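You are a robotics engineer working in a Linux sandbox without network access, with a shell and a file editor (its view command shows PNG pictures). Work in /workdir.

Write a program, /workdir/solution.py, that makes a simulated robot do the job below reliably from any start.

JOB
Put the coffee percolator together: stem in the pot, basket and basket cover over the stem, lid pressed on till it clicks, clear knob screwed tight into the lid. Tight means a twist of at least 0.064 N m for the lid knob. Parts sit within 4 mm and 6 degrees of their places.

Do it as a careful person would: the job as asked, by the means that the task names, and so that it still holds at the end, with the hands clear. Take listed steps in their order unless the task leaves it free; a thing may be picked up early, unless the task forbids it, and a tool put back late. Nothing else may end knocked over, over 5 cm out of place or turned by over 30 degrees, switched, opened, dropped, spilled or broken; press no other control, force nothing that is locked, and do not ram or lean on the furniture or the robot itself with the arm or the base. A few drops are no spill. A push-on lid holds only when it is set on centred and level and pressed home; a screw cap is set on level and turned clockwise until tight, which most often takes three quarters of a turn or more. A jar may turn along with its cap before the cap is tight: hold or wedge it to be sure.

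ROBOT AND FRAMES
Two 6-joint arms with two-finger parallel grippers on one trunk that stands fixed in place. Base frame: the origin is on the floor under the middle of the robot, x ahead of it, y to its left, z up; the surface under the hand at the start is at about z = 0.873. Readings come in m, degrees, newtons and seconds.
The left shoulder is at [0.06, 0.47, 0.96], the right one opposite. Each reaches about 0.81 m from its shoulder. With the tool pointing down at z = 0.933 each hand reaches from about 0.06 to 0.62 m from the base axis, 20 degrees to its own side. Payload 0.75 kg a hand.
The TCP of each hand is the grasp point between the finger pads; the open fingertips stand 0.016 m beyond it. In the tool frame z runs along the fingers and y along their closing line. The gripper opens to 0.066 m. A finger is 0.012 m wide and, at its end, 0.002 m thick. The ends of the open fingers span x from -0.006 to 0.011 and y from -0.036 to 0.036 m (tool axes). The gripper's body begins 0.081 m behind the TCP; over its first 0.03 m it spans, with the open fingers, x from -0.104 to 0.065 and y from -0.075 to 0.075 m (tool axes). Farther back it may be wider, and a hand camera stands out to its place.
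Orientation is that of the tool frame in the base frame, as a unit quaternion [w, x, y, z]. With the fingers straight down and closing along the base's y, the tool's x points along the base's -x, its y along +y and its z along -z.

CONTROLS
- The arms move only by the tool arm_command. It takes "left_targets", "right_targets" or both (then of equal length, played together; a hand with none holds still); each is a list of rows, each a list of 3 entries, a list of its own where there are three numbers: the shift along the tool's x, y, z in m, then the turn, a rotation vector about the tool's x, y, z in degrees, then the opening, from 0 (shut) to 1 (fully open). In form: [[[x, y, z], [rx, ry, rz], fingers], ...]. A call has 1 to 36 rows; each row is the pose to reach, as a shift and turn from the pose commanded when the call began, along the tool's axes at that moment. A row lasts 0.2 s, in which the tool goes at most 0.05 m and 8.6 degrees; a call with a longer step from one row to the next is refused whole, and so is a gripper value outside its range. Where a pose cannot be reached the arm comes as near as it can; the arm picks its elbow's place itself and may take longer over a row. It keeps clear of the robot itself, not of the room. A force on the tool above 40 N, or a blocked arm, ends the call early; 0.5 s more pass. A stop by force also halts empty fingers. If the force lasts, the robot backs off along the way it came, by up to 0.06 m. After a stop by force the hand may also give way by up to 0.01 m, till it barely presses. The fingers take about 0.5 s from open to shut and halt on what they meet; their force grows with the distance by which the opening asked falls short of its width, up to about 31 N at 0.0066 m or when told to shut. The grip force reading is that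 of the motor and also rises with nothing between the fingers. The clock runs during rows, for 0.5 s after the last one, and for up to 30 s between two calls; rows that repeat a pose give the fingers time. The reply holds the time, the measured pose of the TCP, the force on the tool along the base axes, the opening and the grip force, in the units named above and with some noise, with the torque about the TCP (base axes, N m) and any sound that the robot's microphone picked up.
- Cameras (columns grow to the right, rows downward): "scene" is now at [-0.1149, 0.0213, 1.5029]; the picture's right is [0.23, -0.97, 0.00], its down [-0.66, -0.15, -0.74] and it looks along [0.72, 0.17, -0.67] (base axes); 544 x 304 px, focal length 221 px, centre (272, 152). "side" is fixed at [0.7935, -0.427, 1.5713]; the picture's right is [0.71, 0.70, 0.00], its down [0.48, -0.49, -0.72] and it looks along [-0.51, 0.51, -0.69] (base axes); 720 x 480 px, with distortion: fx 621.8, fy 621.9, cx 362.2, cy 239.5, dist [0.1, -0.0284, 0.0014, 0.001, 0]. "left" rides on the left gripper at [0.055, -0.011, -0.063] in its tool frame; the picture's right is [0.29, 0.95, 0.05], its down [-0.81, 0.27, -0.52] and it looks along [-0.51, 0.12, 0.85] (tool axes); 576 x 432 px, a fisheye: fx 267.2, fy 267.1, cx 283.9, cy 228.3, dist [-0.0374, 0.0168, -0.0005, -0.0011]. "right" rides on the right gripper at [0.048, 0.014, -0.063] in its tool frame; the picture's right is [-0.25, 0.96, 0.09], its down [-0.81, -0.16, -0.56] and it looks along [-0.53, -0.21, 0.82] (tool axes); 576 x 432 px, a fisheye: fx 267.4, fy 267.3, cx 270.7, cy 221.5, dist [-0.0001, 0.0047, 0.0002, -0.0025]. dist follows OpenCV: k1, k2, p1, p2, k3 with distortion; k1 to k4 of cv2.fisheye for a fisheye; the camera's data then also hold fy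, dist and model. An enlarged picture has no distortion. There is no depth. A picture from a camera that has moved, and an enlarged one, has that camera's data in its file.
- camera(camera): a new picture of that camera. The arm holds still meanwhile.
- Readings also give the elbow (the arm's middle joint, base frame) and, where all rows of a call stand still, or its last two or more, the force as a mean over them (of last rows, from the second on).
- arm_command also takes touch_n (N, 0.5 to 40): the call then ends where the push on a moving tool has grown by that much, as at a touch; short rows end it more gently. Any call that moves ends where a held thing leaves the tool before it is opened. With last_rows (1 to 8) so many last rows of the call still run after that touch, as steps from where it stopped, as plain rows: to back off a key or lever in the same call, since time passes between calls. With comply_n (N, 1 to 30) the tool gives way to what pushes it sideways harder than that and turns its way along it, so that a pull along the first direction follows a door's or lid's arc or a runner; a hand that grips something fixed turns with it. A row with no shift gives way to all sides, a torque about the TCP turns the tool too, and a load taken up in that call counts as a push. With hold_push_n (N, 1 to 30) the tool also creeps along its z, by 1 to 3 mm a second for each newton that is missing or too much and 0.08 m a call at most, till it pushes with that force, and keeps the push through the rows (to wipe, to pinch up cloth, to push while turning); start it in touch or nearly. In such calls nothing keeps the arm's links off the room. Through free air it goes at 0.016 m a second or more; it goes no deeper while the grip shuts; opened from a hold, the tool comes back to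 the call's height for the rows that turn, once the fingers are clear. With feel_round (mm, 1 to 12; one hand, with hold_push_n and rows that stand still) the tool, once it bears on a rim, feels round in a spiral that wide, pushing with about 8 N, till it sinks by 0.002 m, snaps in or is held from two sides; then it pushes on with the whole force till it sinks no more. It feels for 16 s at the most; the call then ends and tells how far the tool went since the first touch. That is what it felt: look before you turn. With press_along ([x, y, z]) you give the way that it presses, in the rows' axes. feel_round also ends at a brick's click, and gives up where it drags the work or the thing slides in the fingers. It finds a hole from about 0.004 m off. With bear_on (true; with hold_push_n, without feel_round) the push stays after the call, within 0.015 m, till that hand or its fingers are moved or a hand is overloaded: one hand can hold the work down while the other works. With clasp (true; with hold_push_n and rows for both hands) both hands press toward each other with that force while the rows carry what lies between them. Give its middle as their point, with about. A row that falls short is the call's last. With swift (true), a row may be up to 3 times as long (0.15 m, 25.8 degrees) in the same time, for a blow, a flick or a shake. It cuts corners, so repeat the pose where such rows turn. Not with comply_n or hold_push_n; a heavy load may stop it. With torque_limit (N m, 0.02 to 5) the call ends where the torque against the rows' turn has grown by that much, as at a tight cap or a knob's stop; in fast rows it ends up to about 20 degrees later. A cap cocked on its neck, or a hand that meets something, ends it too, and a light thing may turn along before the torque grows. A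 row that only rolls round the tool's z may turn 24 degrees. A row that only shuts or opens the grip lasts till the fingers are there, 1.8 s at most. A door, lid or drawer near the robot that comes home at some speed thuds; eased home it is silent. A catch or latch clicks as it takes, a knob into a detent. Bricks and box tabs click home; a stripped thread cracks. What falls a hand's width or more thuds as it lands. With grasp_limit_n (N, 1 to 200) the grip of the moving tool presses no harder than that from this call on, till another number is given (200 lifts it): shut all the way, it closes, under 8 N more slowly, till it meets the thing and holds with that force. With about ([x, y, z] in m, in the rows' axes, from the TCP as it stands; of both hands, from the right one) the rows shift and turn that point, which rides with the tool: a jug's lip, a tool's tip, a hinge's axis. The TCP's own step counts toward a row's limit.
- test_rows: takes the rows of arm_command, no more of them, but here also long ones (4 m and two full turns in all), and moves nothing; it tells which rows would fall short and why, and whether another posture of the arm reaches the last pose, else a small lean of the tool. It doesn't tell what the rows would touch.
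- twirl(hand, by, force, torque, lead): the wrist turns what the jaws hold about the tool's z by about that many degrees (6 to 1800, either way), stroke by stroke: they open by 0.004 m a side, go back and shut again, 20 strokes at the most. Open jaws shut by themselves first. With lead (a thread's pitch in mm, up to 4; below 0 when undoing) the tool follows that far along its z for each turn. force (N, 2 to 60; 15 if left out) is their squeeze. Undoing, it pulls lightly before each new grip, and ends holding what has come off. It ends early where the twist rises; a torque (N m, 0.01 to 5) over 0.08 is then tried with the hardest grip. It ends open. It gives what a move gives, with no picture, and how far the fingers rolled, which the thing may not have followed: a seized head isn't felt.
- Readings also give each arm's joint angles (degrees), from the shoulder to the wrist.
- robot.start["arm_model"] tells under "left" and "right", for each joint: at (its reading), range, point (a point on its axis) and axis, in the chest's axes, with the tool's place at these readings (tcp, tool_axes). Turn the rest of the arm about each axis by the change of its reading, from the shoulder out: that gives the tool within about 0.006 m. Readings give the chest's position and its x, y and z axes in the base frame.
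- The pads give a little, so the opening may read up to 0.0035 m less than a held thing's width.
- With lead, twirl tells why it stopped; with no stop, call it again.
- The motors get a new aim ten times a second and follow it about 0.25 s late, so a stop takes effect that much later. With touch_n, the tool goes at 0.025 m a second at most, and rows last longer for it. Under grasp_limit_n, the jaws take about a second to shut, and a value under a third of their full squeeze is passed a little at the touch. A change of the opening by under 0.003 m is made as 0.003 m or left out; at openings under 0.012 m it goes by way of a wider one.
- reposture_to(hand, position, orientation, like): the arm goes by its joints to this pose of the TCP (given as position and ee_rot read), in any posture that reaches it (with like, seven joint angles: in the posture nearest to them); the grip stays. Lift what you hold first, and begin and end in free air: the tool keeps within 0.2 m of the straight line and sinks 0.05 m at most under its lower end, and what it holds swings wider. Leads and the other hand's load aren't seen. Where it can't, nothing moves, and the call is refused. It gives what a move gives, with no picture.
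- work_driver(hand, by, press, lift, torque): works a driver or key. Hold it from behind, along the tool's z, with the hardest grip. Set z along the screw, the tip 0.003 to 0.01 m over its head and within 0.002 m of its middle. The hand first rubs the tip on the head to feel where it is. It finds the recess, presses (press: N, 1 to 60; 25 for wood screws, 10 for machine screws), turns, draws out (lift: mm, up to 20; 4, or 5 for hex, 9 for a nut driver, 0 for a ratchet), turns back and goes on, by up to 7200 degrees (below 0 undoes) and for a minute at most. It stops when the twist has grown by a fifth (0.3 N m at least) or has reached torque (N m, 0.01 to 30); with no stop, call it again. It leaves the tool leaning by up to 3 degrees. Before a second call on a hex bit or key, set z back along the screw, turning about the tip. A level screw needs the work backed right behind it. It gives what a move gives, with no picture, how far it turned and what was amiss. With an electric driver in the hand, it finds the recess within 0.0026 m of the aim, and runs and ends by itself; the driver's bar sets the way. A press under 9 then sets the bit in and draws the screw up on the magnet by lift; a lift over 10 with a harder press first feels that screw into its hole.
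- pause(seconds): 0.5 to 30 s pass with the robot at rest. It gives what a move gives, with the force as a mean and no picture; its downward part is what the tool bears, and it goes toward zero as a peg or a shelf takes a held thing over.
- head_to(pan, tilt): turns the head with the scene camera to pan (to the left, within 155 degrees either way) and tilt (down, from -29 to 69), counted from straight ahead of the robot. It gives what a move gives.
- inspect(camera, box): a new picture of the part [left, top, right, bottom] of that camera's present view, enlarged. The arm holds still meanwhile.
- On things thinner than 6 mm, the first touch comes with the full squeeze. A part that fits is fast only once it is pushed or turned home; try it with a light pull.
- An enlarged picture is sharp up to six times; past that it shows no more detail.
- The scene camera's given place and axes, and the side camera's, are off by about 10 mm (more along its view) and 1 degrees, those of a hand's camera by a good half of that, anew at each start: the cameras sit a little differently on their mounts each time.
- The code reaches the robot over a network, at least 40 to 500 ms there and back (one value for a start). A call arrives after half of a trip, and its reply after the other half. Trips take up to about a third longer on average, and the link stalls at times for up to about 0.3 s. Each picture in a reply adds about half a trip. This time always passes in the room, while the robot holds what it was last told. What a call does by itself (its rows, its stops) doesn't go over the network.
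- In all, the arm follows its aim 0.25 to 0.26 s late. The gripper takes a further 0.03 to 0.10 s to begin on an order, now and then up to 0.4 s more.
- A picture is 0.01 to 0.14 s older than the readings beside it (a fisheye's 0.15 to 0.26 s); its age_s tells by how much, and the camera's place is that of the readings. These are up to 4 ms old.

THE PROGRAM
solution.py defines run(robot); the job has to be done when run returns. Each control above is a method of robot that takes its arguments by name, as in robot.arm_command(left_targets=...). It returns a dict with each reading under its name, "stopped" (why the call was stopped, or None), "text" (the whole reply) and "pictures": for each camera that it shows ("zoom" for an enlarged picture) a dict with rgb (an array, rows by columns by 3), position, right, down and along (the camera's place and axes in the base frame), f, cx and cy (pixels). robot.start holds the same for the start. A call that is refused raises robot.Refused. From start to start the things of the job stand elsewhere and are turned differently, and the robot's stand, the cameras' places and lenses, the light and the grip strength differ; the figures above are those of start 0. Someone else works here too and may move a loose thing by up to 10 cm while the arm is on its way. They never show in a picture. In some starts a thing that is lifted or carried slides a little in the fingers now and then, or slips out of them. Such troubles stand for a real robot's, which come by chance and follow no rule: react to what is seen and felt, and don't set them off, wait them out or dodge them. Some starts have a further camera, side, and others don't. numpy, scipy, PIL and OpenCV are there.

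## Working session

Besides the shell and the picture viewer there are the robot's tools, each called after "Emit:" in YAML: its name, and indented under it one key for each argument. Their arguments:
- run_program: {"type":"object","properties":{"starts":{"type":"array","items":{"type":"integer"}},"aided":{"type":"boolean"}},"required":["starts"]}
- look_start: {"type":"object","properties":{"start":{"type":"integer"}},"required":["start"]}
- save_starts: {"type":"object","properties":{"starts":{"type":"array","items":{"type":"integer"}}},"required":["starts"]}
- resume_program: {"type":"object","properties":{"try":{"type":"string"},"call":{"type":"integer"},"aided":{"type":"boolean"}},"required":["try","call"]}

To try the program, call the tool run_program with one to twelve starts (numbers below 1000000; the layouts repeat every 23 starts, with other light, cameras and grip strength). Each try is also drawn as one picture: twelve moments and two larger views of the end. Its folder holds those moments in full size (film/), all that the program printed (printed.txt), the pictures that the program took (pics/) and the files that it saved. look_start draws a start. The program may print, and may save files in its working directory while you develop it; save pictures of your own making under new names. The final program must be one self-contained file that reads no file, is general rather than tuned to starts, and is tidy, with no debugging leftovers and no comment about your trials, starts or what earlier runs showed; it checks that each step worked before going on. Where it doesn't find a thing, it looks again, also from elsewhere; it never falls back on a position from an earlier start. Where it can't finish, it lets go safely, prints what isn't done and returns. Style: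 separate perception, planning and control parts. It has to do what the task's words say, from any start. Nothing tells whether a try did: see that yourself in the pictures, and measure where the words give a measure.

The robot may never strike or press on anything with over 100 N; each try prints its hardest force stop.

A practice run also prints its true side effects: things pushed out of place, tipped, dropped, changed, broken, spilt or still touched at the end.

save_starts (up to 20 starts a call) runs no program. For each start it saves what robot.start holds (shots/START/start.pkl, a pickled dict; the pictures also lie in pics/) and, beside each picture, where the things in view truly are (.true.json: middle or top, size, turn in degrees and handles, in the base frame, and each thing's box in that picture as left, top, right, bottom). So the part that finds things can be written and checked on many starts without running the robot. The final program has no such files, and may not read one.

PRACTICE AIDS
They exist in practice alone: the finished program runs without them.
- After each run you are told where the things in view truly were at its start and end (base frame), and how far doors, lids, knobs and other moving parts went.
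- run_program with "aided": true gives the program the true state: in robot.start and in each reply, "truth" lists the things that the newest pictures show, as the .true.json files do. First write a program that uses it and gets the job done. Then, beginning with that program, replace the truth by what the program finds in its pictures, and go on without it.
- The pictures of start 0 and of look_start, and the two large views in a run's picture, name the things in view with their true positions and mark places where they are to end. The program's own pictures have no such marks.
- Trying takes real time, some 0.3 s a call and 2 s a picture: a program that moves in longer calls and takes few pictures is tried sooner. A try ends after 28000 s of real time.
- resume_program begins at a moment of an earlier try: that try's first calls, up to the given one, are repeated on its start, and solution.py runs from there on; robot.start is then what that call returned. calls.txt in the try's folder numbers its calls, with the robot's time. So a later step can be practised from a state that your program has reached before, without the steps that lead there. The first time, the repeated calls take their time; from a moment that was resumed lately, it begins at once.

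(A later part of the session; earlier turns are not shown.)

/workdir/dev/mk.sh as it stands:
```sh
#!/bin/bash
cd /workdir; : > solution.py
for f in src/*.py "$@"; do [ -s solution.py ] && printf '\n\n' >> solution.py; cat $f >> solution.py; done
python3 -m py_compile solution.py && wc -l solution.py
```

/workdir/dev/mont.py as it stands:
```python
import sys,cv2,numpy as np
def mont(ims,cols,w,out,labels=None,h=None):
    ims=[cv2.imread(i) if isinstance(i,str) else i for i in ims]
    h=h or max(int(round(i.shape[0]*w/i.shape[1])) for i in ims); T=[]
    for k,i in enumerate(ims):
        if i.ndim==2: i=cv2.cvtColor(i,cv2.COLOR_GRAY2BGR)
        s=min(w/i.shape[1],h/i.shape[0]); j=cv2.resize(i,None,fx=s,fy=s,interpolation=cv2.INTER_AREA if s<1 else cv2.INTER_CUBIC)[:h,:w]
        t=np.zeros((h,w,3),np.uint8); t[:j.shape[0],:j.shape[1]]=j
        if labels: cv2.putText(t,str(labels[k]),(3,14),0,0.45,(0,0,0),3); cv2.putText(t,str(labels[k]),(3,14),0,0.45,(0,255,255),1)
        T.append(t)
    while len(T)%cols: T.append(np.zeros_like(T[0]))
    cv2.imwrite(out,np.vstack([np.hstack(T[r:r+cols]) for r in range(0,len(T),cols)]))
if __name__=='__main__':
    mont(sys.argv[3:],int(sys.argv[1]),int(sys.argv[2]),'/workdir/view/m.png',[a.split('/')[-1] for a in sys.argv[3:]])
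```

```bash
cd /workdir; sed -n 1,99p src/b_shapes.py; cat src/g_kinematics.py
```

```text
# ---------------------------------------------------------------------------
# Perception: the shapes of the parts and of the fingers
# ---------------------------------------------------------------------------

class Shape:
    """A solid of revolution about z, its foot at z = 0.

    profile: corners (radius, height) in mm; rings: the corners that show as circles;
    sides: the corners that begin a face with a visible limb; pivot: height of its plainest ring.
    """

    def __init__(self, profile, rings, sides, pivot, clear=False, scale=1.0):
        self.drawing = (profile, rings, sides, pivot, clear)
        self.profile = np.array(profile, float) * MM * scale
        self.rings, self.sides, self.clear, self.scale = rings, sides, clear, scale
        self.pivot = pivot * MM * scale
        self.radius, self.height = self.profile.max(axis=0)

    def scaled(self, scale):
        return Shape(*self.drawing, scale)

    def outline(self, eye):
        """Points and tangents of the edges that show from the eye (all in the shape's frame)."""
        points, tangents = [], []
        for r, z in self.profile[self.rings]:
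            a = np.linspace(0, 2 * np.pi, int(np.clip(3 * r / MM, 30, 120)), endpoint=False)
            points.append(np.c_[r * np.cos(a), r * np.sin(a), z + 0 * a])
            tangents.append(np.c_[-np.sin(a), np.cos(a), 0 * a])
        for i in self.sides:
            (r0, z0), (r1, z1) = self.profile[i:i + 2]
            cosine = (r0 + (r1 - r0) / (z1 - z0) * (eye[2] - z0)) / max(norm(eye[:2]), 1e-9)
            if abs(cosine) < 0.95:
                count = int(np.clip(np.hypot(z1 - z0, r1 - r0) / (1.5 * MM), 3, 50))
                for a in bearing(eye) + np.array([-1, 1]) * np.arccos(cosine):
                    foot, span = heading(a) * r0 + UP * z0, heading(a) * (r1 - r0) + UP * (z1 - z0)
                    points.append(foot + np.outer((np.arange(count) + 0.5) / count, span))
                    tangents.append(np.tile(unit(span), (count, 1)))
        points, tangents = np.vstack(points), np.vstack(tangents)
        shown = ~self.hides(points, eye)
        return points[shown], tangents[shown]

    def hides(self, points, eye):
        """Which of the points this solid hides from the eye."""
        hidden = np.zeros(len(points), bool)
        if self.clear:
            return hidden
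        length, ray = norm(eye - points), unit(eye - points)
        rr = (ray[:, :2] ** 2).sum(1)
        rp = (ray[:, :2] * points[:, :2]).sum(1)
        pp = (points[:, :2] ** 2).sum(1)
        with np.errstate(all="ignore"):
            for (r0, z0), (r1, z1) in zip(self.profile[:-1], self.profile[1:]):
                if z0 == z1:
                    t = (z0 - points[:, 2]) / ray[:, 2]
                    hits = [(t, (np.sqrt(rr * t * t + 2 * rp * t + pp) - r0) / (r1 - r0))]
                else:
                    slope = (r1 - r0) / (z1 - z0)
                    m, n = r0 + slope * (points[:, 2] - z0), slope * ray[:, 2]
                    a, b, c = rr - n * n, rp - m * n, pp - m * m
                    roots = [(sign * np.sqrt(b * b - a * c) - b) / a for sign in (-1, 1)]
                    hits = [(t, (points[:, 2] + t * ray[:, 2] - z0) / (z1 - z0)) for t in roots]
                for t, share in hits:
                    hidden |= (t > 0.35 * MM) & (t < length) & (share >= 0) & (share <= 1)
        return hidden


SHAPES = {
    "pot": Shape([(0, 0), (51.1, 0), (52.1, 1.45), (49.2, 132.75), (49.86, 132.75), (49.86, 134.95),
                  (47.16, 134.95), (47.16, 132.75), (48, 132.75), (50, 13.1), (40.9, 6.55), (40.9, 3),
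                  (0, 3)], rings=[2, 4, 5, 6, 7, 9, 10], sides=[2], pivot=134),
    "stem": Shape([(0, 0), (38.5, 0), (39.44, 3.2), (28.53, 9), (3.83, 20), (3.83, 59), (8.69, 63.65),
                   (3.83, 63.65), (3.83, 141.35), (2.71, 142.85), (0, 142.85)],
                  rings=[2, 3, 6, 8, 9], sides=[4, 7], pivot=3),
    "basket": Shape([(4.33, 0), (37.5, 0), (38.52, 1.95), (38.52, 44.33), (37.33, 44.33), (37.36, 2.7),
                     (6.75, 2.7), (6.75, 43.8), (6.25, 44.3), (4.33, 44.3), (4.33, 0)],
                    rings=[2, 3, 4, 5, 8, 9], sides=[2, 6], pivot=44),
    "cover": Shape([(4.3, 4), (41.67, 0), (40.86, 6.15), (7.71, 7.75), (7.71, 19), (7.22, 19.5),
                    (4.3, 19.5), (4.3, 4)], rings=[1, 2, 3, 5, 6], sides=[1, 3], pivot=6),
    "lid": Shape([(11.3, 15), (44.6, 0), (46, 7.6), (50, 7.6), (50.15, 9.7), (32.2, 17.3),
                  (18.14, 20.25), (18.14, 32.6), (17.7, 33.1), (12.37, 33.1), (11.3, 31.65), (11.3, 15)],
                 rings=[3, 4, 6, 7, 9, 10], sides=[6], pivot=10),
    "knob": Shape([(0, 0), (9.68, 0), (10.58, 1.2), (10.58, 6.6), (15.07, 6.6), (15.07, 20), (11.4, 25.8),
                   (5.8, 28.4), (0, 28.4)], rings=[1, 3, 4, 5], sides=[2, 4, 5], pivot=12, clear=True),
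}


class Body:
    """A shape at a pose."""

    def __init__(self, shape, pose):
        self.shape, self.pose = shape, pose

    def at(self, height):
        return self.pose.p + self.pose.axis * height

    @property
    def middle(self):
        return self.at(self.shape.height / 2)

# ---------------------------------------------------------------------------
# Planning: the arm's kinematics
# ---------------------------------------------------------------------------

JOINTS = [0, 1, 3, 4, 5, 6]
# The upper arm leans back no farther, so that the elbow stays out of the unseen room beside the robot.
BACKWARD_LEAN = 33 * DEG


class Chain:
    """Waist, shoulder, elbow and a spherical wrist, sized from the arm model."""

    def __init__(self, start, side):
        model = start["arm_model"][side]
        points = np.array(model["point"]) + start["chest position"]
        upper = points[3] - points[1]
        self.shoulder = points[1]
        self.mirror = np.sign(model["axis"][0][2])
        self.upper = norm(upper)
        self.fore = norm(points[5] - points[3])
        self.hand = norm(np.array(model["tcp"]) - model["point"][5])
        self.crank = angle_between(upper, UP) * np.sign(upper[0]) - model["at"][1] * DEG
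        self.limits = np.array(model["range"])[JOINTS].T * DEG
        self.limits[0, 1] = -BACKWARD_LEAN - self.crank

    def skeleton(self, q):
        """Elbow, wrist and tool pose at the joint angles q."""
        out = heading(self.mirror * q[0])
        lean, slope = q[1] + self.crank, q[1] + q[2]
        elbow = self.shoulder + self.upper * (out * np.sin(lean) + UP * np.cos(lean))
        wrist = elbow + self.fore * (out * np.sin(slope) + UP * np.cos(slope))
        waist, swivel, roll = self.mirror * np.take(q, [0, 3, 5])
        R = leaning(waist, slope) @ leaning(swivel, q[4]) @ turn(UP * roll)
        return elbow, wrist, Pose(wrist + self.hand * R[:, 2], R)

    def forward(self, q):
        return self.skeleton(q)[2]

    def slack(self, tool):
        """How much farther the arm could stretch at this tool pose."""
        return self.upper + self.fore - norm(tool.p - self.hand * tool.axis - self.shoulder)

    def inverse(self, tool):
        """Joint angles for a tool pose, elbow up; None where it is out of reach."""
        span = tool.p - self.hand * tool.axis - self.shoulder
        cosine = (span @ span - self.upper ** 2 - self.fore ** 2) / (2 * self.upper * self.fore)
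        if abs(cosine) > 0.99:
            return None
        bend = np.arccos(cosine)
        lean = (np.arctan2(norm(span[:2]), span[2])
                - np.arctan2(self.fore * np.sin(bend), self.upper + self.fore * cosine))
        W = leaning(bearing(span), lean + bend).T @ tool.R
        q = np.array([self.mirror * bearing(span), lean - self.crank, bend + self.crank,
                      self.mirror * np.arctan2(W[1, 2], W[0, 2]), np.arccos(min(W[2, 2], 1.0)),
                      self.mirror * np.arctan2(W[2, 1], -W[2, 0])])
        within = np.all(q > self.limits[0] + 2 * DEG) and np.all(q < self.limits[1] - 2 * DEG)
        return q if within else None

    def raised(self, tool, height):
        """The pose lifted toward that height, as far as the arm reaches."""
        while tool.p[2] < height - 0.005 and self.inverse(tool.shifted(UP * 0.015)) is not None:
            tool = tool.shifted(UP * 0.01)
        return tool

    def hinges(self, q):
        """A point on each joint's axis, and that axis."""
        elbow, wrist, tool = self.skeleton(q)
        across, fore = heading(self.mirror * q[0] + np.pi / 2), unit(wrist - elbow)
        axes = [self.mirror * UP, across, across, self.mirror * fore,
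                turn(self.mirror * q[3] * fore) @ across, self.mirror * tool.axis]
        return np.array([self.shoulder] * 2 + [elbow] + [wrist] * 3), np.array(axes)

    def jacobian(self, q, point):
        """Shift of a point that rides on the tool, and the tool's turn, for each joint's turn."""
        origins, axes = self.hinges(q)
        return np.c_[np.cross(axes, point - origins), axes].T

    def gravity(self, q):
        """Rough torque of the arm's own weight on each joint."""
        origins, axes = self.hinges(q)
        links = [(2, 7.8, origins[1:3].mean(0)), (3, 7.4, origins[2:4].mean(0)),
                 (6, 7.4, self.forward(q).to_world([-0.01, 0, -0.12]))]
        return sum((np.arange(6) < borne_by) * (np.cross(middle - origins, -weight * UP) * axes).sum(1)
                   for borne_by, weight, middle in links)
```

```bash
cd /workdir; cp -r src snap/src_final1; cp solution.py snap/solution_final1.py; md5sum solution.py
```

```text
629fe87dc58a239b0d92de848b8e14df  solution.py
```

Emit:
run_program:
  starts: [184,185,186,187,188,189,190,191,192,193,194,195]

```text
start 184: the program ran to its end; ended at 588 s after 289 calls; force stops 0; side effects: none; picture: runs/058_start184/film.png
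truly, at the start (base frame, m): percolator pot middle [0.541, 0.065, 0.941], turned -45.0 degrees; percolator stem middle [0.358, 0.275, 0.945], turned -163.0 degrees; percolator basket middle [0.449, -0.141, 0.896], turned 26.0 degrees; basket cover middle [0.395, 0.148, 0.883], turned -98.0 degrees; percolator lid middle [0.489, 0.288, 0.89], turned -48.0 degrees; lid knob middle [0.339, 0.007, 0.888], turned 55.0 degrees; enamel mug middle [0.551, -0.372, 0.912], turned 152.0 degrees; enamel mug middle [0.599, -0.527, 0.912], turned -112.0 degrees; wooden spoon middle [0.343, 0.15, 0.72], turned -94.0 degrees; dial middle [0.667, 0.213, 0.921], turned to 0.0 degrees (shut 0.0, open 355.0); utensil drawer middle [0.419, 0.024, 0.744], slid to 0.0425 (shut 0.0, open 0.36); kitchen timer middle [0.667, 0.213, 0.891], turned -82.0 degrees
truly, at the end (base frame, m): percolator pot middle [0.399, 0.164, 0.941], turned -75.0 degrees; percolator stem middle [0.395, 0.175, 0.949], turned -173.0 degrees; percolator basket middle [0.395, 0.175, 0.963], turned 18.0 degrees; basket cover middle [0.395, 0.175, 0.991], turned -129.0 degrees; percolator lid middle [0.395, 0.176, 1.017], turned -96.0 degrees; lid knob middle [0.395, 0.176, 1.041], turned -84.0 degrees; enamel mug middle [0.551, -0.372, 0.912], turned 152.0 degrees; enamel mug middle [0.599, -0.527, 0.912], turned -112.0 degrees; tea bag middle [0.572, -0.231, 0.877]
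truly, parts that move: dial turns from 0 (shut) to 355 (open) degrees: 0 at the start, 0 to 0 on the way, 0 at the end; utensil drawer slides from 0 (shut) to 360 (open) mm: 42.5 at the start, 42.5 to 42.5 on the way, 42.5 at the end

start 185: the program ran to its end; ended at 539 s after 288 calls; force stops 0; side effects: none; picture: runs/058_start185/film.png
truly, at the start (base frame, m): percolator pot middle [0.497, 0.04, 0.939], turned -78.0 degrees; percolator stem middle [0.367, 0.245, 0.943], turned 49.0 degrees; percolator basket middle [0.499, 0.213, 0.892], turned -107.0 degrees; basket cover middle [0.381, 0.106, 0.879], turned -98.0 degrees; percolator lid middle [0.474, -0.181, 0.886], turned 72.0 degrees; lid knob middle [0.341, -0.021, 0.884], turned 35.0 degrees; tea bag middle [0.596, -0.203, 0.872]; dial middle [0.644, 0.18, 0.917], turned to 0.0 degrees (shut 0.0, open 355.0)
truly, at the end (base frame, m): percolator pot middle [0.391, 0.167, 0.939], turned -102.0 degrees; percolator stem middle [0.394, 0.178, 0.947], turned 45.0 degrees; percolator basket middle [0.395, 0.177, 0.962], turned -110.0 degrees; basket cover middle [0.395, 0.178, 0.99], turned -83.0 degrees; percolator lid middle [0.394, 0.18, 1.017], turned 72.0 degrees; lid knob middle [0.394, 0.18, 1.042], turned -140.0 degrees; tea bag middle [0.587, -0.268, 0.872]; enamel mug middle [0.61, -0.515, 0.906], turned -135.0 degrees; enamel mug middle [0.645, -0.355, 0.906], turned 107.0 degrees
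truly, parts that move: dial turns from 0 (shut) to 355 (open) degrees: 0 at the start, 0 to 0 on the way, 0 at the end; utensil drawer slides from 0 (shut) to 360 (open) mm: 0 at the start, 0 to 0 on the way, 0 at the end

start 186: the program ran to its end; ended at 671 s after 315 calls; force stops 0; side effects: none; picture: runs/058_start186/film.png
truly, at the start (base frame, m): percolator pot middle [0.553, 0.04, 0.932], turned -3.0 degrees; percolator stem middle [0.405, -0.035, 0.936], turned 153.0 degrees; percolator basket middle [0.446, -0.172, 0.885], turned -169.0 degrees; basket cover middle [0.54, 0.166, 0.872], turned 134.0 degrees; percolator lid middle [0.389, 0.167, 0.879], turned -94.0 degrees; lid knob middle [0.435, 0.05, 0.876], turned 48.0 degrees; tea bag middle [0.579, -0.207, 0.865]; tea strainer middle [0.353, -0.186, 0.726], turned -88.0 degrees; tea bag middle [0.567, -0.271, 0.865]; utensil drawer middle [0.437, -0.013, 0.732], slid to 0.0278 (shut 0.0, open 0.36); wooden spoon middle [0.366, 0.115, 0.709], turned -96.0 degrees
truly, at the end (base frame, m): percolator pot middle [0.502, 0.238, 0.932], turned -29.0 degrees; percolator stem middle [0.49, 0.244, 0.94], turned 153.0 degrees; percolator basket middle [0.49, 0.244, 0.955], turned -110.0 degrees; basket cover middle [0.49, 0.244, 0.983], turned 145.0 degrees; percolator lid middle [0.491, 0.245, 1.01], turned 174.0 degrees; lid knob middle [0.491, 0.245, 1.035], turned -90.0 degrees; enamel mug middle [0.563, -0.356, 0.899], turned 128.0 degrees; tea bag middle [0.567, -0.271, 0.865]; enamel mug middle [0.598, -0.53, 0.899], turned -155.0 degrees
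truly, parts that move: utensil drawer slides from 0 (shut) to 360 (open) mm: 27.8 at the start, 27.8 to 27.8 on the way, 27.8 at the end; dial turns from 0 (shut) to 355 (open) degrees: 0 at the start, 0 to 0 on the way, 0 at the end

start 187: the program ran to its end; ended at 556 s after 297 calls; force stops 0; side effects: none; picture: runs/058_start187/film.png
truly, at the start (base frame, m): percolator pot middle [0.577, -0.025, 0.932], turned -55.0 degrees; percolator stem middle [0.398, 0.201, 0.936], turned -91.0 degrees; percolator basket middle [0.434, -0.217, 0.886], turned 180.0 degrees; basket cover middle [0.416, 0.069, 0.873], turned 126.0 degrees; percolator lid middle [0.52, 0.132, 0.88], turned -54.0 degrees; lid knob middle [0.408, -0.025, 0.878], turned 103.0 degrees; utensil drawer middle [0.429, -0.069, 0.734], slid to 0.0525 (shut 0.0, open 0.36); wooden spoon middle [0.353, 0.057, 0.71], turned -94.0 degrees; tea strainer middle [0.352, -0.245, 0.725], turned -86.0 degrees
truly, at the end (base frame, m): percolator pot middle [0.41, 0.152, 0.932], turned -77.0 degrees; percolator stem middle [0.407, 0.163, 0.94], turned -107.0 degrees; percolator basket middle [0.407, 0.163, 0.955], turned -45.0 degrees; basket cover middle [0.407, 0.163, 0.983], turned 120.0 degrees; percolator lid middle [0.407, 0.164, 1.01], turned -120.0 degrees; lid knob middle [0.407, 0.164, 1.035], turned -11.0 degrees; enamel mug middle [0.576, -0.415, 0.903], turned 127.0 degrees; tea bag middle [0.593, -0.325, 0.866]
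truly, parts that move: utensil drawer slides from 0 (shut) to 360 (open) mm: 52.5 at the start, 52.5 to 52.5 on the way, 52.5 at the end; dial turns from 0 (shut) to 355 (open) degrees: 0 at the start, 0 to 0 on the way, 0 at the end

start 188: the program ran to its end; ended at 464 s after 244 calls; force stops 0; side effects: none; picture: runs/058_start188/film.png
truly, at the start (base frame, m): percolator pot middle [0.513, 0.063, 0.941], turned -94.0 degrees; percolator stem middle [0.324, 0.269, 0.945], turned 164.0 degrees; percolator basket middle [0.456, 0.29, 0.896], turned -93.0 degrees; basket cover middle [0.37, 0.173, 0.884], turned -68.0 degrees; percolator lid middle [0.382, -0.037, 0.89], turned 97.0 degrees; lid knob middle [0.307, 0.115, 0.888], turned -174.0 degrees; dial middle [0.609, 0.268, 0.922], turned to 0.0 degrees (shut 0.0, open 355.0); kitchen timer middle [0.609, 0.268, 0.891], turned -82.0 degrees; enamel mug middle [0.571, -0.268, 0.912], turned 158.0 degrees; enamel mug middle [0.638, -0.42, 0.912], turned -127.0 degrees; utensil drawer middle [0.434, 0.053, 0.744], slid to 0.0 (shut 0.0, open 0.36)
truly, at the end (base frame, m): percolator pot middle [0.419, 0.204, 0.941], turned -132.0 degrees; percolator stem middle [0.427, 0.213, 0.949], turned 27.0 degrees; percolator basket middle [0.427, 0.212, 0.963], turned 96.0 degrees; basket cover middle [0.427, 0.212, 0.991], turned -9.0 degrees; percolator lid middle [0.427, 0.213, 1.017], turned 82.0 degrees; lid knob middle [0.427, 0.213, 1.041], turned -93.0 degrees; enamel mug middle [0.571, -0.268, 0.912], turned 158.0 degrees; dial middle [0.609, 0.268, 0.922], turned to 0.0 degrees (shut 0.0, open 355.0); kitchen timer middle [0.609, 0.268, 0.891], turned -82.0 degrees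; enamel mug middle [0.638, -0.42, 0.912], turned -127.0 degrees
truly, parts that move: dial turns from 0 (shut) to 355 (open) degrees: 0 at the start, 0 to 0 on the way, 0 at the end; utensil drawer slides from 0 (shut) to 360 (open) mm: 0 at the start, 0 to 0 on the way, 0 at the end

start 189: the program ran to its end; ended at 614 s after 317 calls; force stops 0; side effects: none; picture: runs/058_start189/film.png
truly, at the start (base frame, m): percolator pot middle [0.528, 0.037, 0.933], turned -106.0 degrees; percolator stem middle [0.436, 0.288, 0.937], turned -75.0 degrees; percolator basket middle [0.52, 0.209, 0.889], turned -7.0 degrees; basket cover middle [0.413, 0.187, 0.877], turned -100.0 degrees; percolator lid middle [0.46, -0.127, 0.883], turned -49.0 degrees; lid knob middle [0.69, 0.124, 0.881], turned 13.0 degrees; tea strainer middle [0.364, -0.144, 0.731], turned -87.0 degrees; wooden spoon middle [0.369, 0.157, 0.714], turned -95.0 degrees; tea bag middle [0.616, -0.164, 0.871]; utensil drawer middle [0.444, 0.03, 0.738], slid to 0.0545 (shut 0.0, open 0.36); tea bag middle [0.606, -0.228, 0.871]
truly, at the end (base frame, m): percolator pot middle [0.477, 0.274, 0.933], turned -127.0 degrees; percolator stem middle [0.485, 0.284, 0.94], turned -110.0 degrees; percolator basket middle [0.485, 0.285, 0.954], turned -51.0 degrees; basket cover middle [0.485, 0.285, 0.981], turned -139.0 degrees; percolator lid middle [0.484, 0.284, 1.007], turned -24.0 degrees; lid knob middle [0.484, 0.284, 1.03], turned -176.0 degrees; enamel mug middle [0.573, -0.333, 0.905], turned 177.0 degrees; enamel mug middle [0.604, -0.519, 0.905], turned -95.0 degrees
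truly, parts that move: utensil drawer slides from 0 (shut) to 360 (open) mm: 54.5 at the start, 54.5 to 54.5 on the way, 54.5 at the end; dial turns from 0 (shut) to 355 (open) degrees: 0 at the start, 0 to 0 on the way, 0 at the end; spray bottle trigger turns from 0 (shut) to 20 (open) degrees: -0 at the start, -0 to -0 on the way, -0 at the end

start 190: the program ran to its end; ended at 2226 s after 431 calls; force stops 0; side effects: none; picture: runs/058_start190/film.png
truly, at the start (base frame, m): percolator pot middle [0.498, 0.128, 0.941], turned -147.0 degrees; percolator stem middle [0.336, 0.286, 0.945], turned 45.0 degrees; percolator basket middle [0.38, -0.108, 0.895], turned -155.0 degrees; basket cover middle [0.343, 0.113, 0.882], turned -111.0 degrees; percolator lid middle [0.454, 0.288, 0.889], turned 155.0 degrees; lid knob middle [0.416, 0.018, 0.887], turned 58.0 degrees; dial middle [0.562, 0.286, 0.92], turned to 0.0 degrees (shut 0.0, open 355.0); kitchen timer middle [0.562, 0.286, 0.89], turned -48.0 degrees; utensil drawer middle [0.423, 0.065, 0.743], slid to 0.0 (shut 0.0, open 0.36); enamel mug middle [0.654, -0.395, 0.91], turned -124.0 degrees
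truly, at the end (base frame, m): percolator pot middle [0.498, 0.127, 0.941], turned -148.0 degrees; percolator stem middle [0.511, 0.135, 0.949], turned 14.0 degrees; percolator basket middle [0.511, 0.134, 0.964], turned -139.0 degrees; basket cover middle [0.356, 0.075, 0.882], turned -97.0 degrees; percolator lid middle [0.454, 0.288, 0.889], turned 155.0 degrees; lid knob middle [0.416, 0.018, 0.887], turned 58.0 degrees; dial middle [0.562, 0.286, 0.92], turned to 0.0 degrees (shut 0.0, open 355.0); kitchen timer middle [0.562, 0.286, 0.89], turned -48.0 degrees; enamel mug middle [0.605, -0.253, 0.91], turned 151.0 degrees; dish brush middle [0.61, 0.396, 0.891], turned 6.0 degrees
truly, parts that move: dial turns from 0 (shut) to 355 (open) degrees: 0 at the start, 0 to 0 on the way, 0 at the end; utensil drawer slides from 0 (shut) to 360 (open) mm: 0 at the start, 0 to 0 on the way, 0 at the end
Not done: the cover is not fitted; the lid is not fitted; the knob is not fitted; the knob is not screwed tight; the cover cannot be found

start 191: the program ran to its end; ended at 627 s after 292 calls; force stops 0; side effects: none; picture: runs/058_start191/film.png
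truly, at the start (base frame, m): percolator pot middle [0.594, 0.05, 0.936], turned 95.0 degrees; percolator stem middle [0.38, 0.285, 0.94], turned 175.0 degrees; percolator basket middle [0.515, 0.287, 0.89], turned 92.0 degrees; basket cover middle [0.412, 0.024, 0.877], turned -62.0 degrees; percolator lid middle [0.433, -0.188, 0.884], turned -14.0 degrees; lid knob middle [0.464, 0.205, 0.881], turned 10.0 degrees; tea strainer middle [0.343, -0.152, 0.73], turned -84.0 degrees; wooden spoon middle [0.335, 0.15, 0.714], turned -92.0 degrees; tea bag middle [0.594, -0.16, 0.87]; utensil drawer middle [0.415, 0.026, 0.737], slid to 0.0528 (shut 0.0, open 0.36); tea bag middle [0.586, -0.225, 0.87]
truly, at the end (base frame, m): percolator pot middle [0.406, 0.191, 0.936], turned 82.0 degrees; percolator stem middle [0.406, 0.178, 0.944], turned 49.0 degrees; percolator basket middle [0.405, 0.178, 0.959], turned 98.0 degrees; basket cover middle [0.405, 0.178, 0.987], turned -87.0 degrees; percolator lid middle [0.405, 0.179, 1.014], turned 20.0 degrees; lid knob middle [0.405, 0.179, 1.038], turned 79.0 degrees; enamel mug middle [0.619, -0.517, 0.906], turned -133.0 degrees; tea bag middle [0.586, -0.225, 0.87]
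truly, parts that move: utensil drawer slides from 0 (shut) to 360 (open) mm: 52.8 at the start, 52.8 to 52.8 on the way, 52.8 at the end; dial turns from 0 (shut) to 355 (open) degrees: 0 at the start, 0 to 0 on the way, 0 at the end

start 192: the program ran to its end; ended at 726 s after 358 calls; force stops 0; side effects: none; picture: runs/058_start192/film.png
truly, at the start (base frame, m): percolator pot middle [0.508, 0.014, 0.931], turned -56.0 degrees; percolator stem middle [0.353, 0.227, 0.935], turned 62.0 degrees; percolator basket middle [0.351, -0.061, 0.888], turned -163.0 degrees; basket cover middle [0.358, 0.095, 0.876], turned -69.0 degrees; percolator lid middle [0.449, 0.193, 0.882], turned 175.0 degrees; lid knob middle [0.38, -0.173, 0.88], turned -49.0 degrees; dial middle [0.604, 0.183, 0.914], turned to 0.0 degrees (shut 0.0, open 355.0); kitchen timer middle [0.604, 0.183, 0.884], turned -79.0 degrees; utensil drawer middle [0.467, -0.046, 0.737], slid to 0.0 (shut 0.0, open 0.36); tea bag middle [0.613, -0.213, 0.87]
truly, at the end (base frame, m): percolator pot middle [0.348, 0.087, 0.931], turned -105.0 degrees; percolator stem middle [0.351, 0.099, 0.939], turned -74.0 degrees; percolator basket middle [0.351, 0.099, 0.953], turned -153.0 degrees; basket cover middle [0.35, 0.099, 0.979], turned -143.0 degrees; percolator lid middle [0.351, 0.099, 1.005], turned -120.0 degrees; lid knob middle [0.351, 0.099, 1.028], turned 49.0 degrees; tea bag middle [0.612, -0.278, 0.87]
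truly, parts that move: dial turns from 0 (shut) to 355 (open) degrees: 0 at the start, 0 to 0 on the way, 0 at the end; utensil drawer slides from 0 (shut) to 360 (open) mm: 0 at the start, 0 to 0 on the way, 0 at the end; spray bottle trigger turns from 0 (shut) to 20 (open) degrees: -0 at the start, -0 to -0 on the way, -0 at the end

start 193: the program ran to its end; ended at 615 s after 290 calls; force stops 0; side effects: none; picture: runs/058_start193/film.png
truly, at the start (base frame, m): percolator pot middle [0.517, 0.013, 0.929], turned 13.0 degrees; percolator stem middle [0.408, 0.26, 0.932], turned -48.0 degrees; percolator basket middle [0.371, -0.096, 0.885], turned -57.0 degrees; basket cover middle [0.346, 0.087, 0.873], turned -112.0 degrees; percolator lid middle [0.479, 0.167, 0.88], turned 75.0 degrees; lid knob middle [0.369, -0.006, 0.878], turned -88.0 degrees; dial middle [0.61, 0.226, 0.912], turned to 0.0 degrees (shut 0.0, open 355.0); tea bag middle [0.607, -0.127, 0.867]; kitchen timer middle [0.61, 0.226, 0.881], turned -65.0 degrees; utensil drawer middle [0.452, 0.031, 0.734], slid to 0.0 (shut 0.0, open 0.36); tea bag middle [0.61, -0.192, 0.867]
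truly, at the end (base frame, m): percolator pot middle [0.382, 0.14, 0.929], turned -82.0 degrees; percolator stem middle [0.379, 0.153, 0.936], turned -143.0 degrees; percolator basket middle [0.378, 0.153, 0.95], turned -150.0 degrees; basket cover middle [0.378, 0.153, 0.976], turned 97.0 degrees; percolator lid middle [0.38, 0.152, 1.002], turned -49.0 degrees; lid knob middle [0.38, 0.152, 1.025], turned 3.0 degrees; dial middle [0.61, 0.226, 0.912], turned to 0.0 degrees (shut 0.0, open 355.0)
truly, parts that move: dial turns from 0 (shut) to 355 (open) degrees: 0 at the start, 0 to 0 on the way, 0 at the end; utensil drawer slides from 0 (shut) to 360 (open) mm: 0 at the start, 0 to 0 on the way, 0 at the end

start 194: the program ran to its end; ended at 712 s after 309 calls; force stops 0; side effects: none; picture: runs/058_start194/film.png
truly, at the start (base frame, m): percolator pot middle [0.52, 0.052, 0.931], turned -31.0 degrees; percolator stem middle [0.325, 0.275, 0.935], turned 1.0 degrees; percolator basket middle [0.44, 0.271, 0.884], turned -62.0 degrees; basket cover middle [0.374, 0.006, 0.871], turned -66.0 degrees; percolator lid middle [0.474, -0.186, 0.878], turned 52.0 degrees; lid knob middle [0.403, 0.348, 0.876], turned 129.0 degrees; dial middle [0.585, 0.278, 0.909], turned to 0.0 degrees (shut 0.0, open 355.0); kitchen timer middle [0.585, 0.278, 0.879], turned -78.0 degrees; tea bag middle [0.606, -0.093, 0.865]; tea bag middle [0.613, -0.158, 0.865]; utensil drawer middle [0.444, 0.058, 0.732], slid to 0.0 (shut 0.0, open 0.36)
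truly, at the end (base frame, m): percolator pot middle [0.412, 0.172, 0.931], turned -65.0 degrees; percolator stem middle [0.406, 0.184, 0.939], turned -54.0 degrees; percolator basket middle [0.406, 0.185, 0.954], turned -107.0 degrees; basket cover middle [0.406, 0.185, 0.983], turned -105.0 degrees; percolator lid middle [0.407, 0.184, 1.01], turned 54.0 degrees; lid knob middle [0.407, 0.184, 1.035], turned 169.0 degrees; dial middle [0.585, 0.278, 0.909], turned to 0.0 degrees (shut 0.0, open 355.0); kitchen timer middle [0.585, 0.278, 0.879], turned -78.0 degrees; dish brush middle [0.619, 0.396, 0.882], turned 8.0 degrees
truly, parts that move: dial turns from 0 (shut) to 355 (open) degrees: 0 at the start, 0 to 0 on the way, 0 at the end; utensil drawer slides from 0 (shut) to 360 (open) mm: 0 at the start, 0 to 0 on the way, 0 at the end; spray bottle trigger turns from 0 (shut) to 20 (open) degrees: -0 at the start, -0 to -0 on the way, -0 at the end; linen drawer slides from 0 (shut) to 360 (open) mm: 0 at the start, 0 to 0 on the way, 0 at the end

start 195: the program ran to its end; ended at 459 s after 260 calls; force stops 0; side effects: none; picture: runs/058_start195/film.png
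truly, at the start (base frame, m): percolator pot middle [0.487, 0.105, 0.929], turned 25.0 degrees; percolator stem middle [0.345, 0.253, 0.932], turned 73.0 degrees; percolator basket middle [0.461, 0.27, 0.885], turned 105.0 degrees; basket cover middle [0.319, 0.072, 0.873], turned -177.0 degrees; percolator lid middle [0.409, -0.07, 0.879], turned -120.0 degrees; lid knob middle [0.401, 0.203, 0.877], turned -81.0 degrees; dial middle [0.571, 0.314, 0.911], turned to 0.0 degrees (shut 0.0, open 355.0); kitchen timer middle [0.571, 0.314, 0.881], turned -59.0 degrees; pepper shaker middle [0.647, 0.333, 0.907], turned -93.0 degrees; tea bag middle [0.6, -0.08, 0.867]; salt shaker middle [0.67, 0.269, 0.909], turned -70.0 degrees; tea bag middle [0.605, -0.144, 0.867]; dish brush middle [0.619, 0.409, 0.884], turned 7.0 degrees; utensil drawer middle [0.439, 0.073, 0.734], slid to 0.0 (shut 0.0, open 0.36)
truly, at the end (base frame, m): percolator pot middle [0.353, 0.089, 0.929], turned -3.0 degrees; percolator stem middle [0.34, 0.088, 0.936], turned 26.0 degrees; percolator basket middle [0.34, 0.087, 0.95], turned 44.0 degrees; basket cover middle [0.34, 0.088, 0.977], turned 180.0 degrees; percolator lid middle [0.341, 0.089, 1.002], turned -144.0 degrees; lid knob middle [0.341, 0.089, 1.025], turned 31.0 degrees; dial middle [0.571, 0.314, 0.911], turned to 0.0 degrees (shut 0.0, open 355.0); kitchen timer middle [0.571, 0.314, 0.881], turned -59.0 degrees; enamel mug middle [0.591, -0.288, 0.903], turned -146.0 degrees; pepper shaker middle [0.647, 0.333, 0.907], turned -93.0 degrees; dish brush middle [0.619, 0.409, 0.884], turned 7.0 degrees
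truly, parts that move: dial turns from 0 (shut) to 355 (open) degrees: 0 at the start, 0 to 0 on the way, 0 at the end; utensil drawer slides from 0 (shut) to 360 (open) mm: 0 at the start, 0 to 0 on the way, 0 at the end
```

View /workdir/runs/058_start190/film.png

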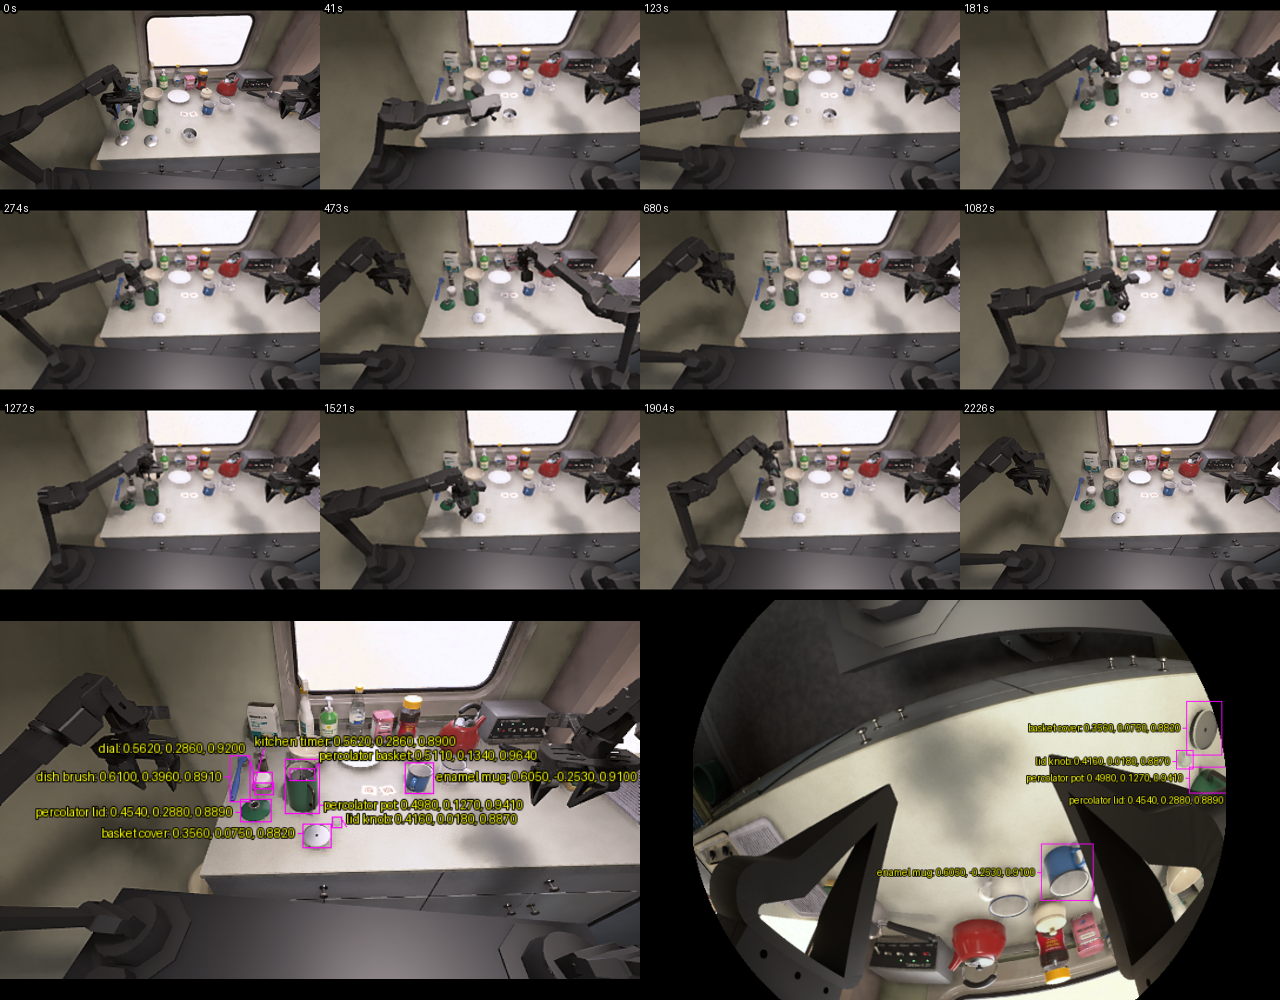

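```bash
cd /workdir/runs/058_start190; grep -n inspect calls.txt | sed -n 30,70p | awk '{print $1,$2}' | tr '\n' ';'; echo; ls pics | grep png | tr '\n' ' ' | cut -c1-1500
```

```text
54:54 134.5;55:55 135.4;57:57 139.9;64:64 153.9;65:65 154.8;67:67 162.3;75:75 174.7;77:77 181.4;78:78 182.3;79:79 183.0;81:81 186.1;93:93 209.5;94:94 210.4;96:96 218.0;102:102 227.0;104:104 232.6;105:105 233.5;106:106 234.2;113:113 253.5;114:114 257.1;118:118 285.4;119:119 288.9;122:122 312.4;124:124 317.5;126:126 328.0;129:129 345.6;130:130 346.1;131:131 346.7;132:132 347.2;134:134 356.1;136:136 391.0;138:138 404.0;140:140 416.0;142:142 429.8;144:144 443.2;147:147 461.7;149:149 464.0;152:152 475.9;156:156 502.5;158:158 519.6;160:160 533.2;
000_left.png 000_right.png 000_scene.png 000_side.png 005_scene.png 006_zoom.png 007_zoom.png 008_zoom.png 009_zoom.png 012_zoom.png 014_zoom.png 017_zoom.png 018_zoom.png 019_zoom.png 022_zoom.png 025_zoom.png 026_zoom.png 027_zoom.png 031_zoom.png 032_zoom.png 035_zoom.png 038_zoom.png 039_zoom.png 042_zoom.png 043_zoom.png 044_zoom.png 045_zoom.png 048_zoom.png 051_zoom.png 052_zoom.png 053_zoom.png 054_zoom.png 057_zoom.png 065_zoom.png 068_zoom.png 069_zoom.png 071_zoom.png 080_zoom.png 081_zoom.png 084_zoom.png 093_zoom.png 096_zoom.png 097_zoom.png 098_zoom.png 100_zoom.png 114_zoom.png 115_zoom.png 118_zoom.png 124_zoom.png 127_zoom.png 128_zoom.png 129_zoom.png 137_zoom.png 138_zoom.png 143_zoom.png 144_zoom.png 149_zoom.png 151_zoom.png 154_zoom.png 158_zoom.png 159_zoom.png 160_zoom.png 161_zoom.png 163_zoom.png 166_zoom.png 168_zoom.png 171_zoom.png 173_zoom.png 176_zoom.png 179_zoom.png 181_zoom.png 185_zoom.png 190_zoom.png 192_zoom.png 195_zoom.png 197_zoom.png 200_zoom.png 201_zoom.png 203_zoom.png 204_zoom.png 209_zoom.png 210_zoom.png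 212_zoom.png 213_zoom.png 216_zoom.png 218_zoom.png 220_zoom.png 224_zoom.png 225_zoom.png 226_zoom.png 227_zoom.png 229_zoom.png 232_zoom.png 234_zoom.png 236_zoom.png 238_zoom.png 241_zoom.png 245_zoom.png 250_zoom.png 252_zoom.png 254_zoom.png 257_zoom.png 259_zoom.png 260_zoom.png 262_zoom.png 263_zoom.png 268_zoom.png 269_zoom.png 271_zoom.png 272_zoom.png 274_zoom.png 275_zoom.png 276_zoom.png 278_zoom.png 280_zoom.png 28
```

```bash
cd /workdir/runs/058_start190/pics; python3 /workdir/dev/mont.py 4 380 118_zoom.png 124_zoom.png 127_zoom.png 128_zoom.png 129_zoom.png 137_zoom.png 138_zoom.png 143_zoom.png 149_zoom.png 151_zoom.png 154_zoom.png 160_zoom.png; sed -n 96,114p ../calls.txt | tr '\n' ';'
```

```text
96 218.0 s inspect;97 219.8 s arm_command;98 221.5 s arm_command;99 223.2 s arm_command;100 224.6 s arm_command;101 226.7 s arm_command;102 227.0 s inspect;103 232.2 s arm_command;104 232.6 s inspect;105 233.5 s inspect;106 234.2 s inspect;107 237.1 s arm_command;108 238.8 s arm_command;109 240.8 s arm_command;110 248.9 s arm_command;111 251.3 s arm_command;112 253.1 s arm_command;113 253.5 s inspect;114 257.1 s inspect;
```

View /workdir/view/m.png

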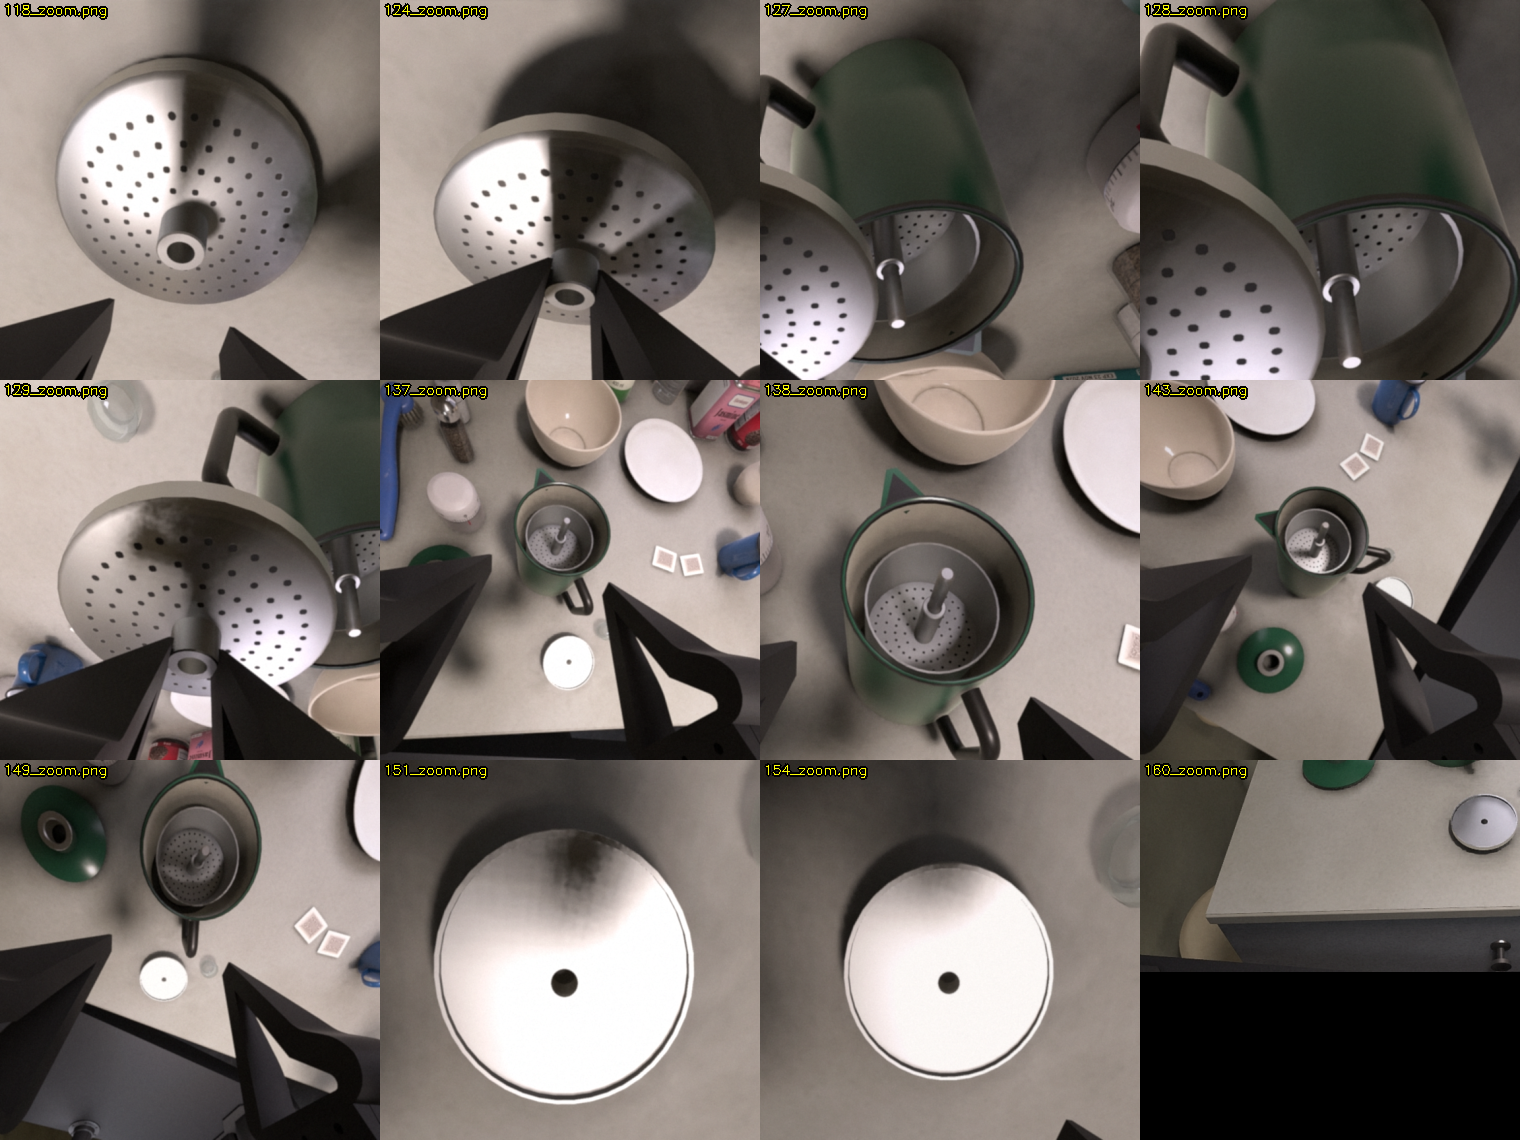

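```bash
cd /workdir; dev/mk.sh dev/dbg.py dev/t_full.py
```

```text
2623 solution.py
```

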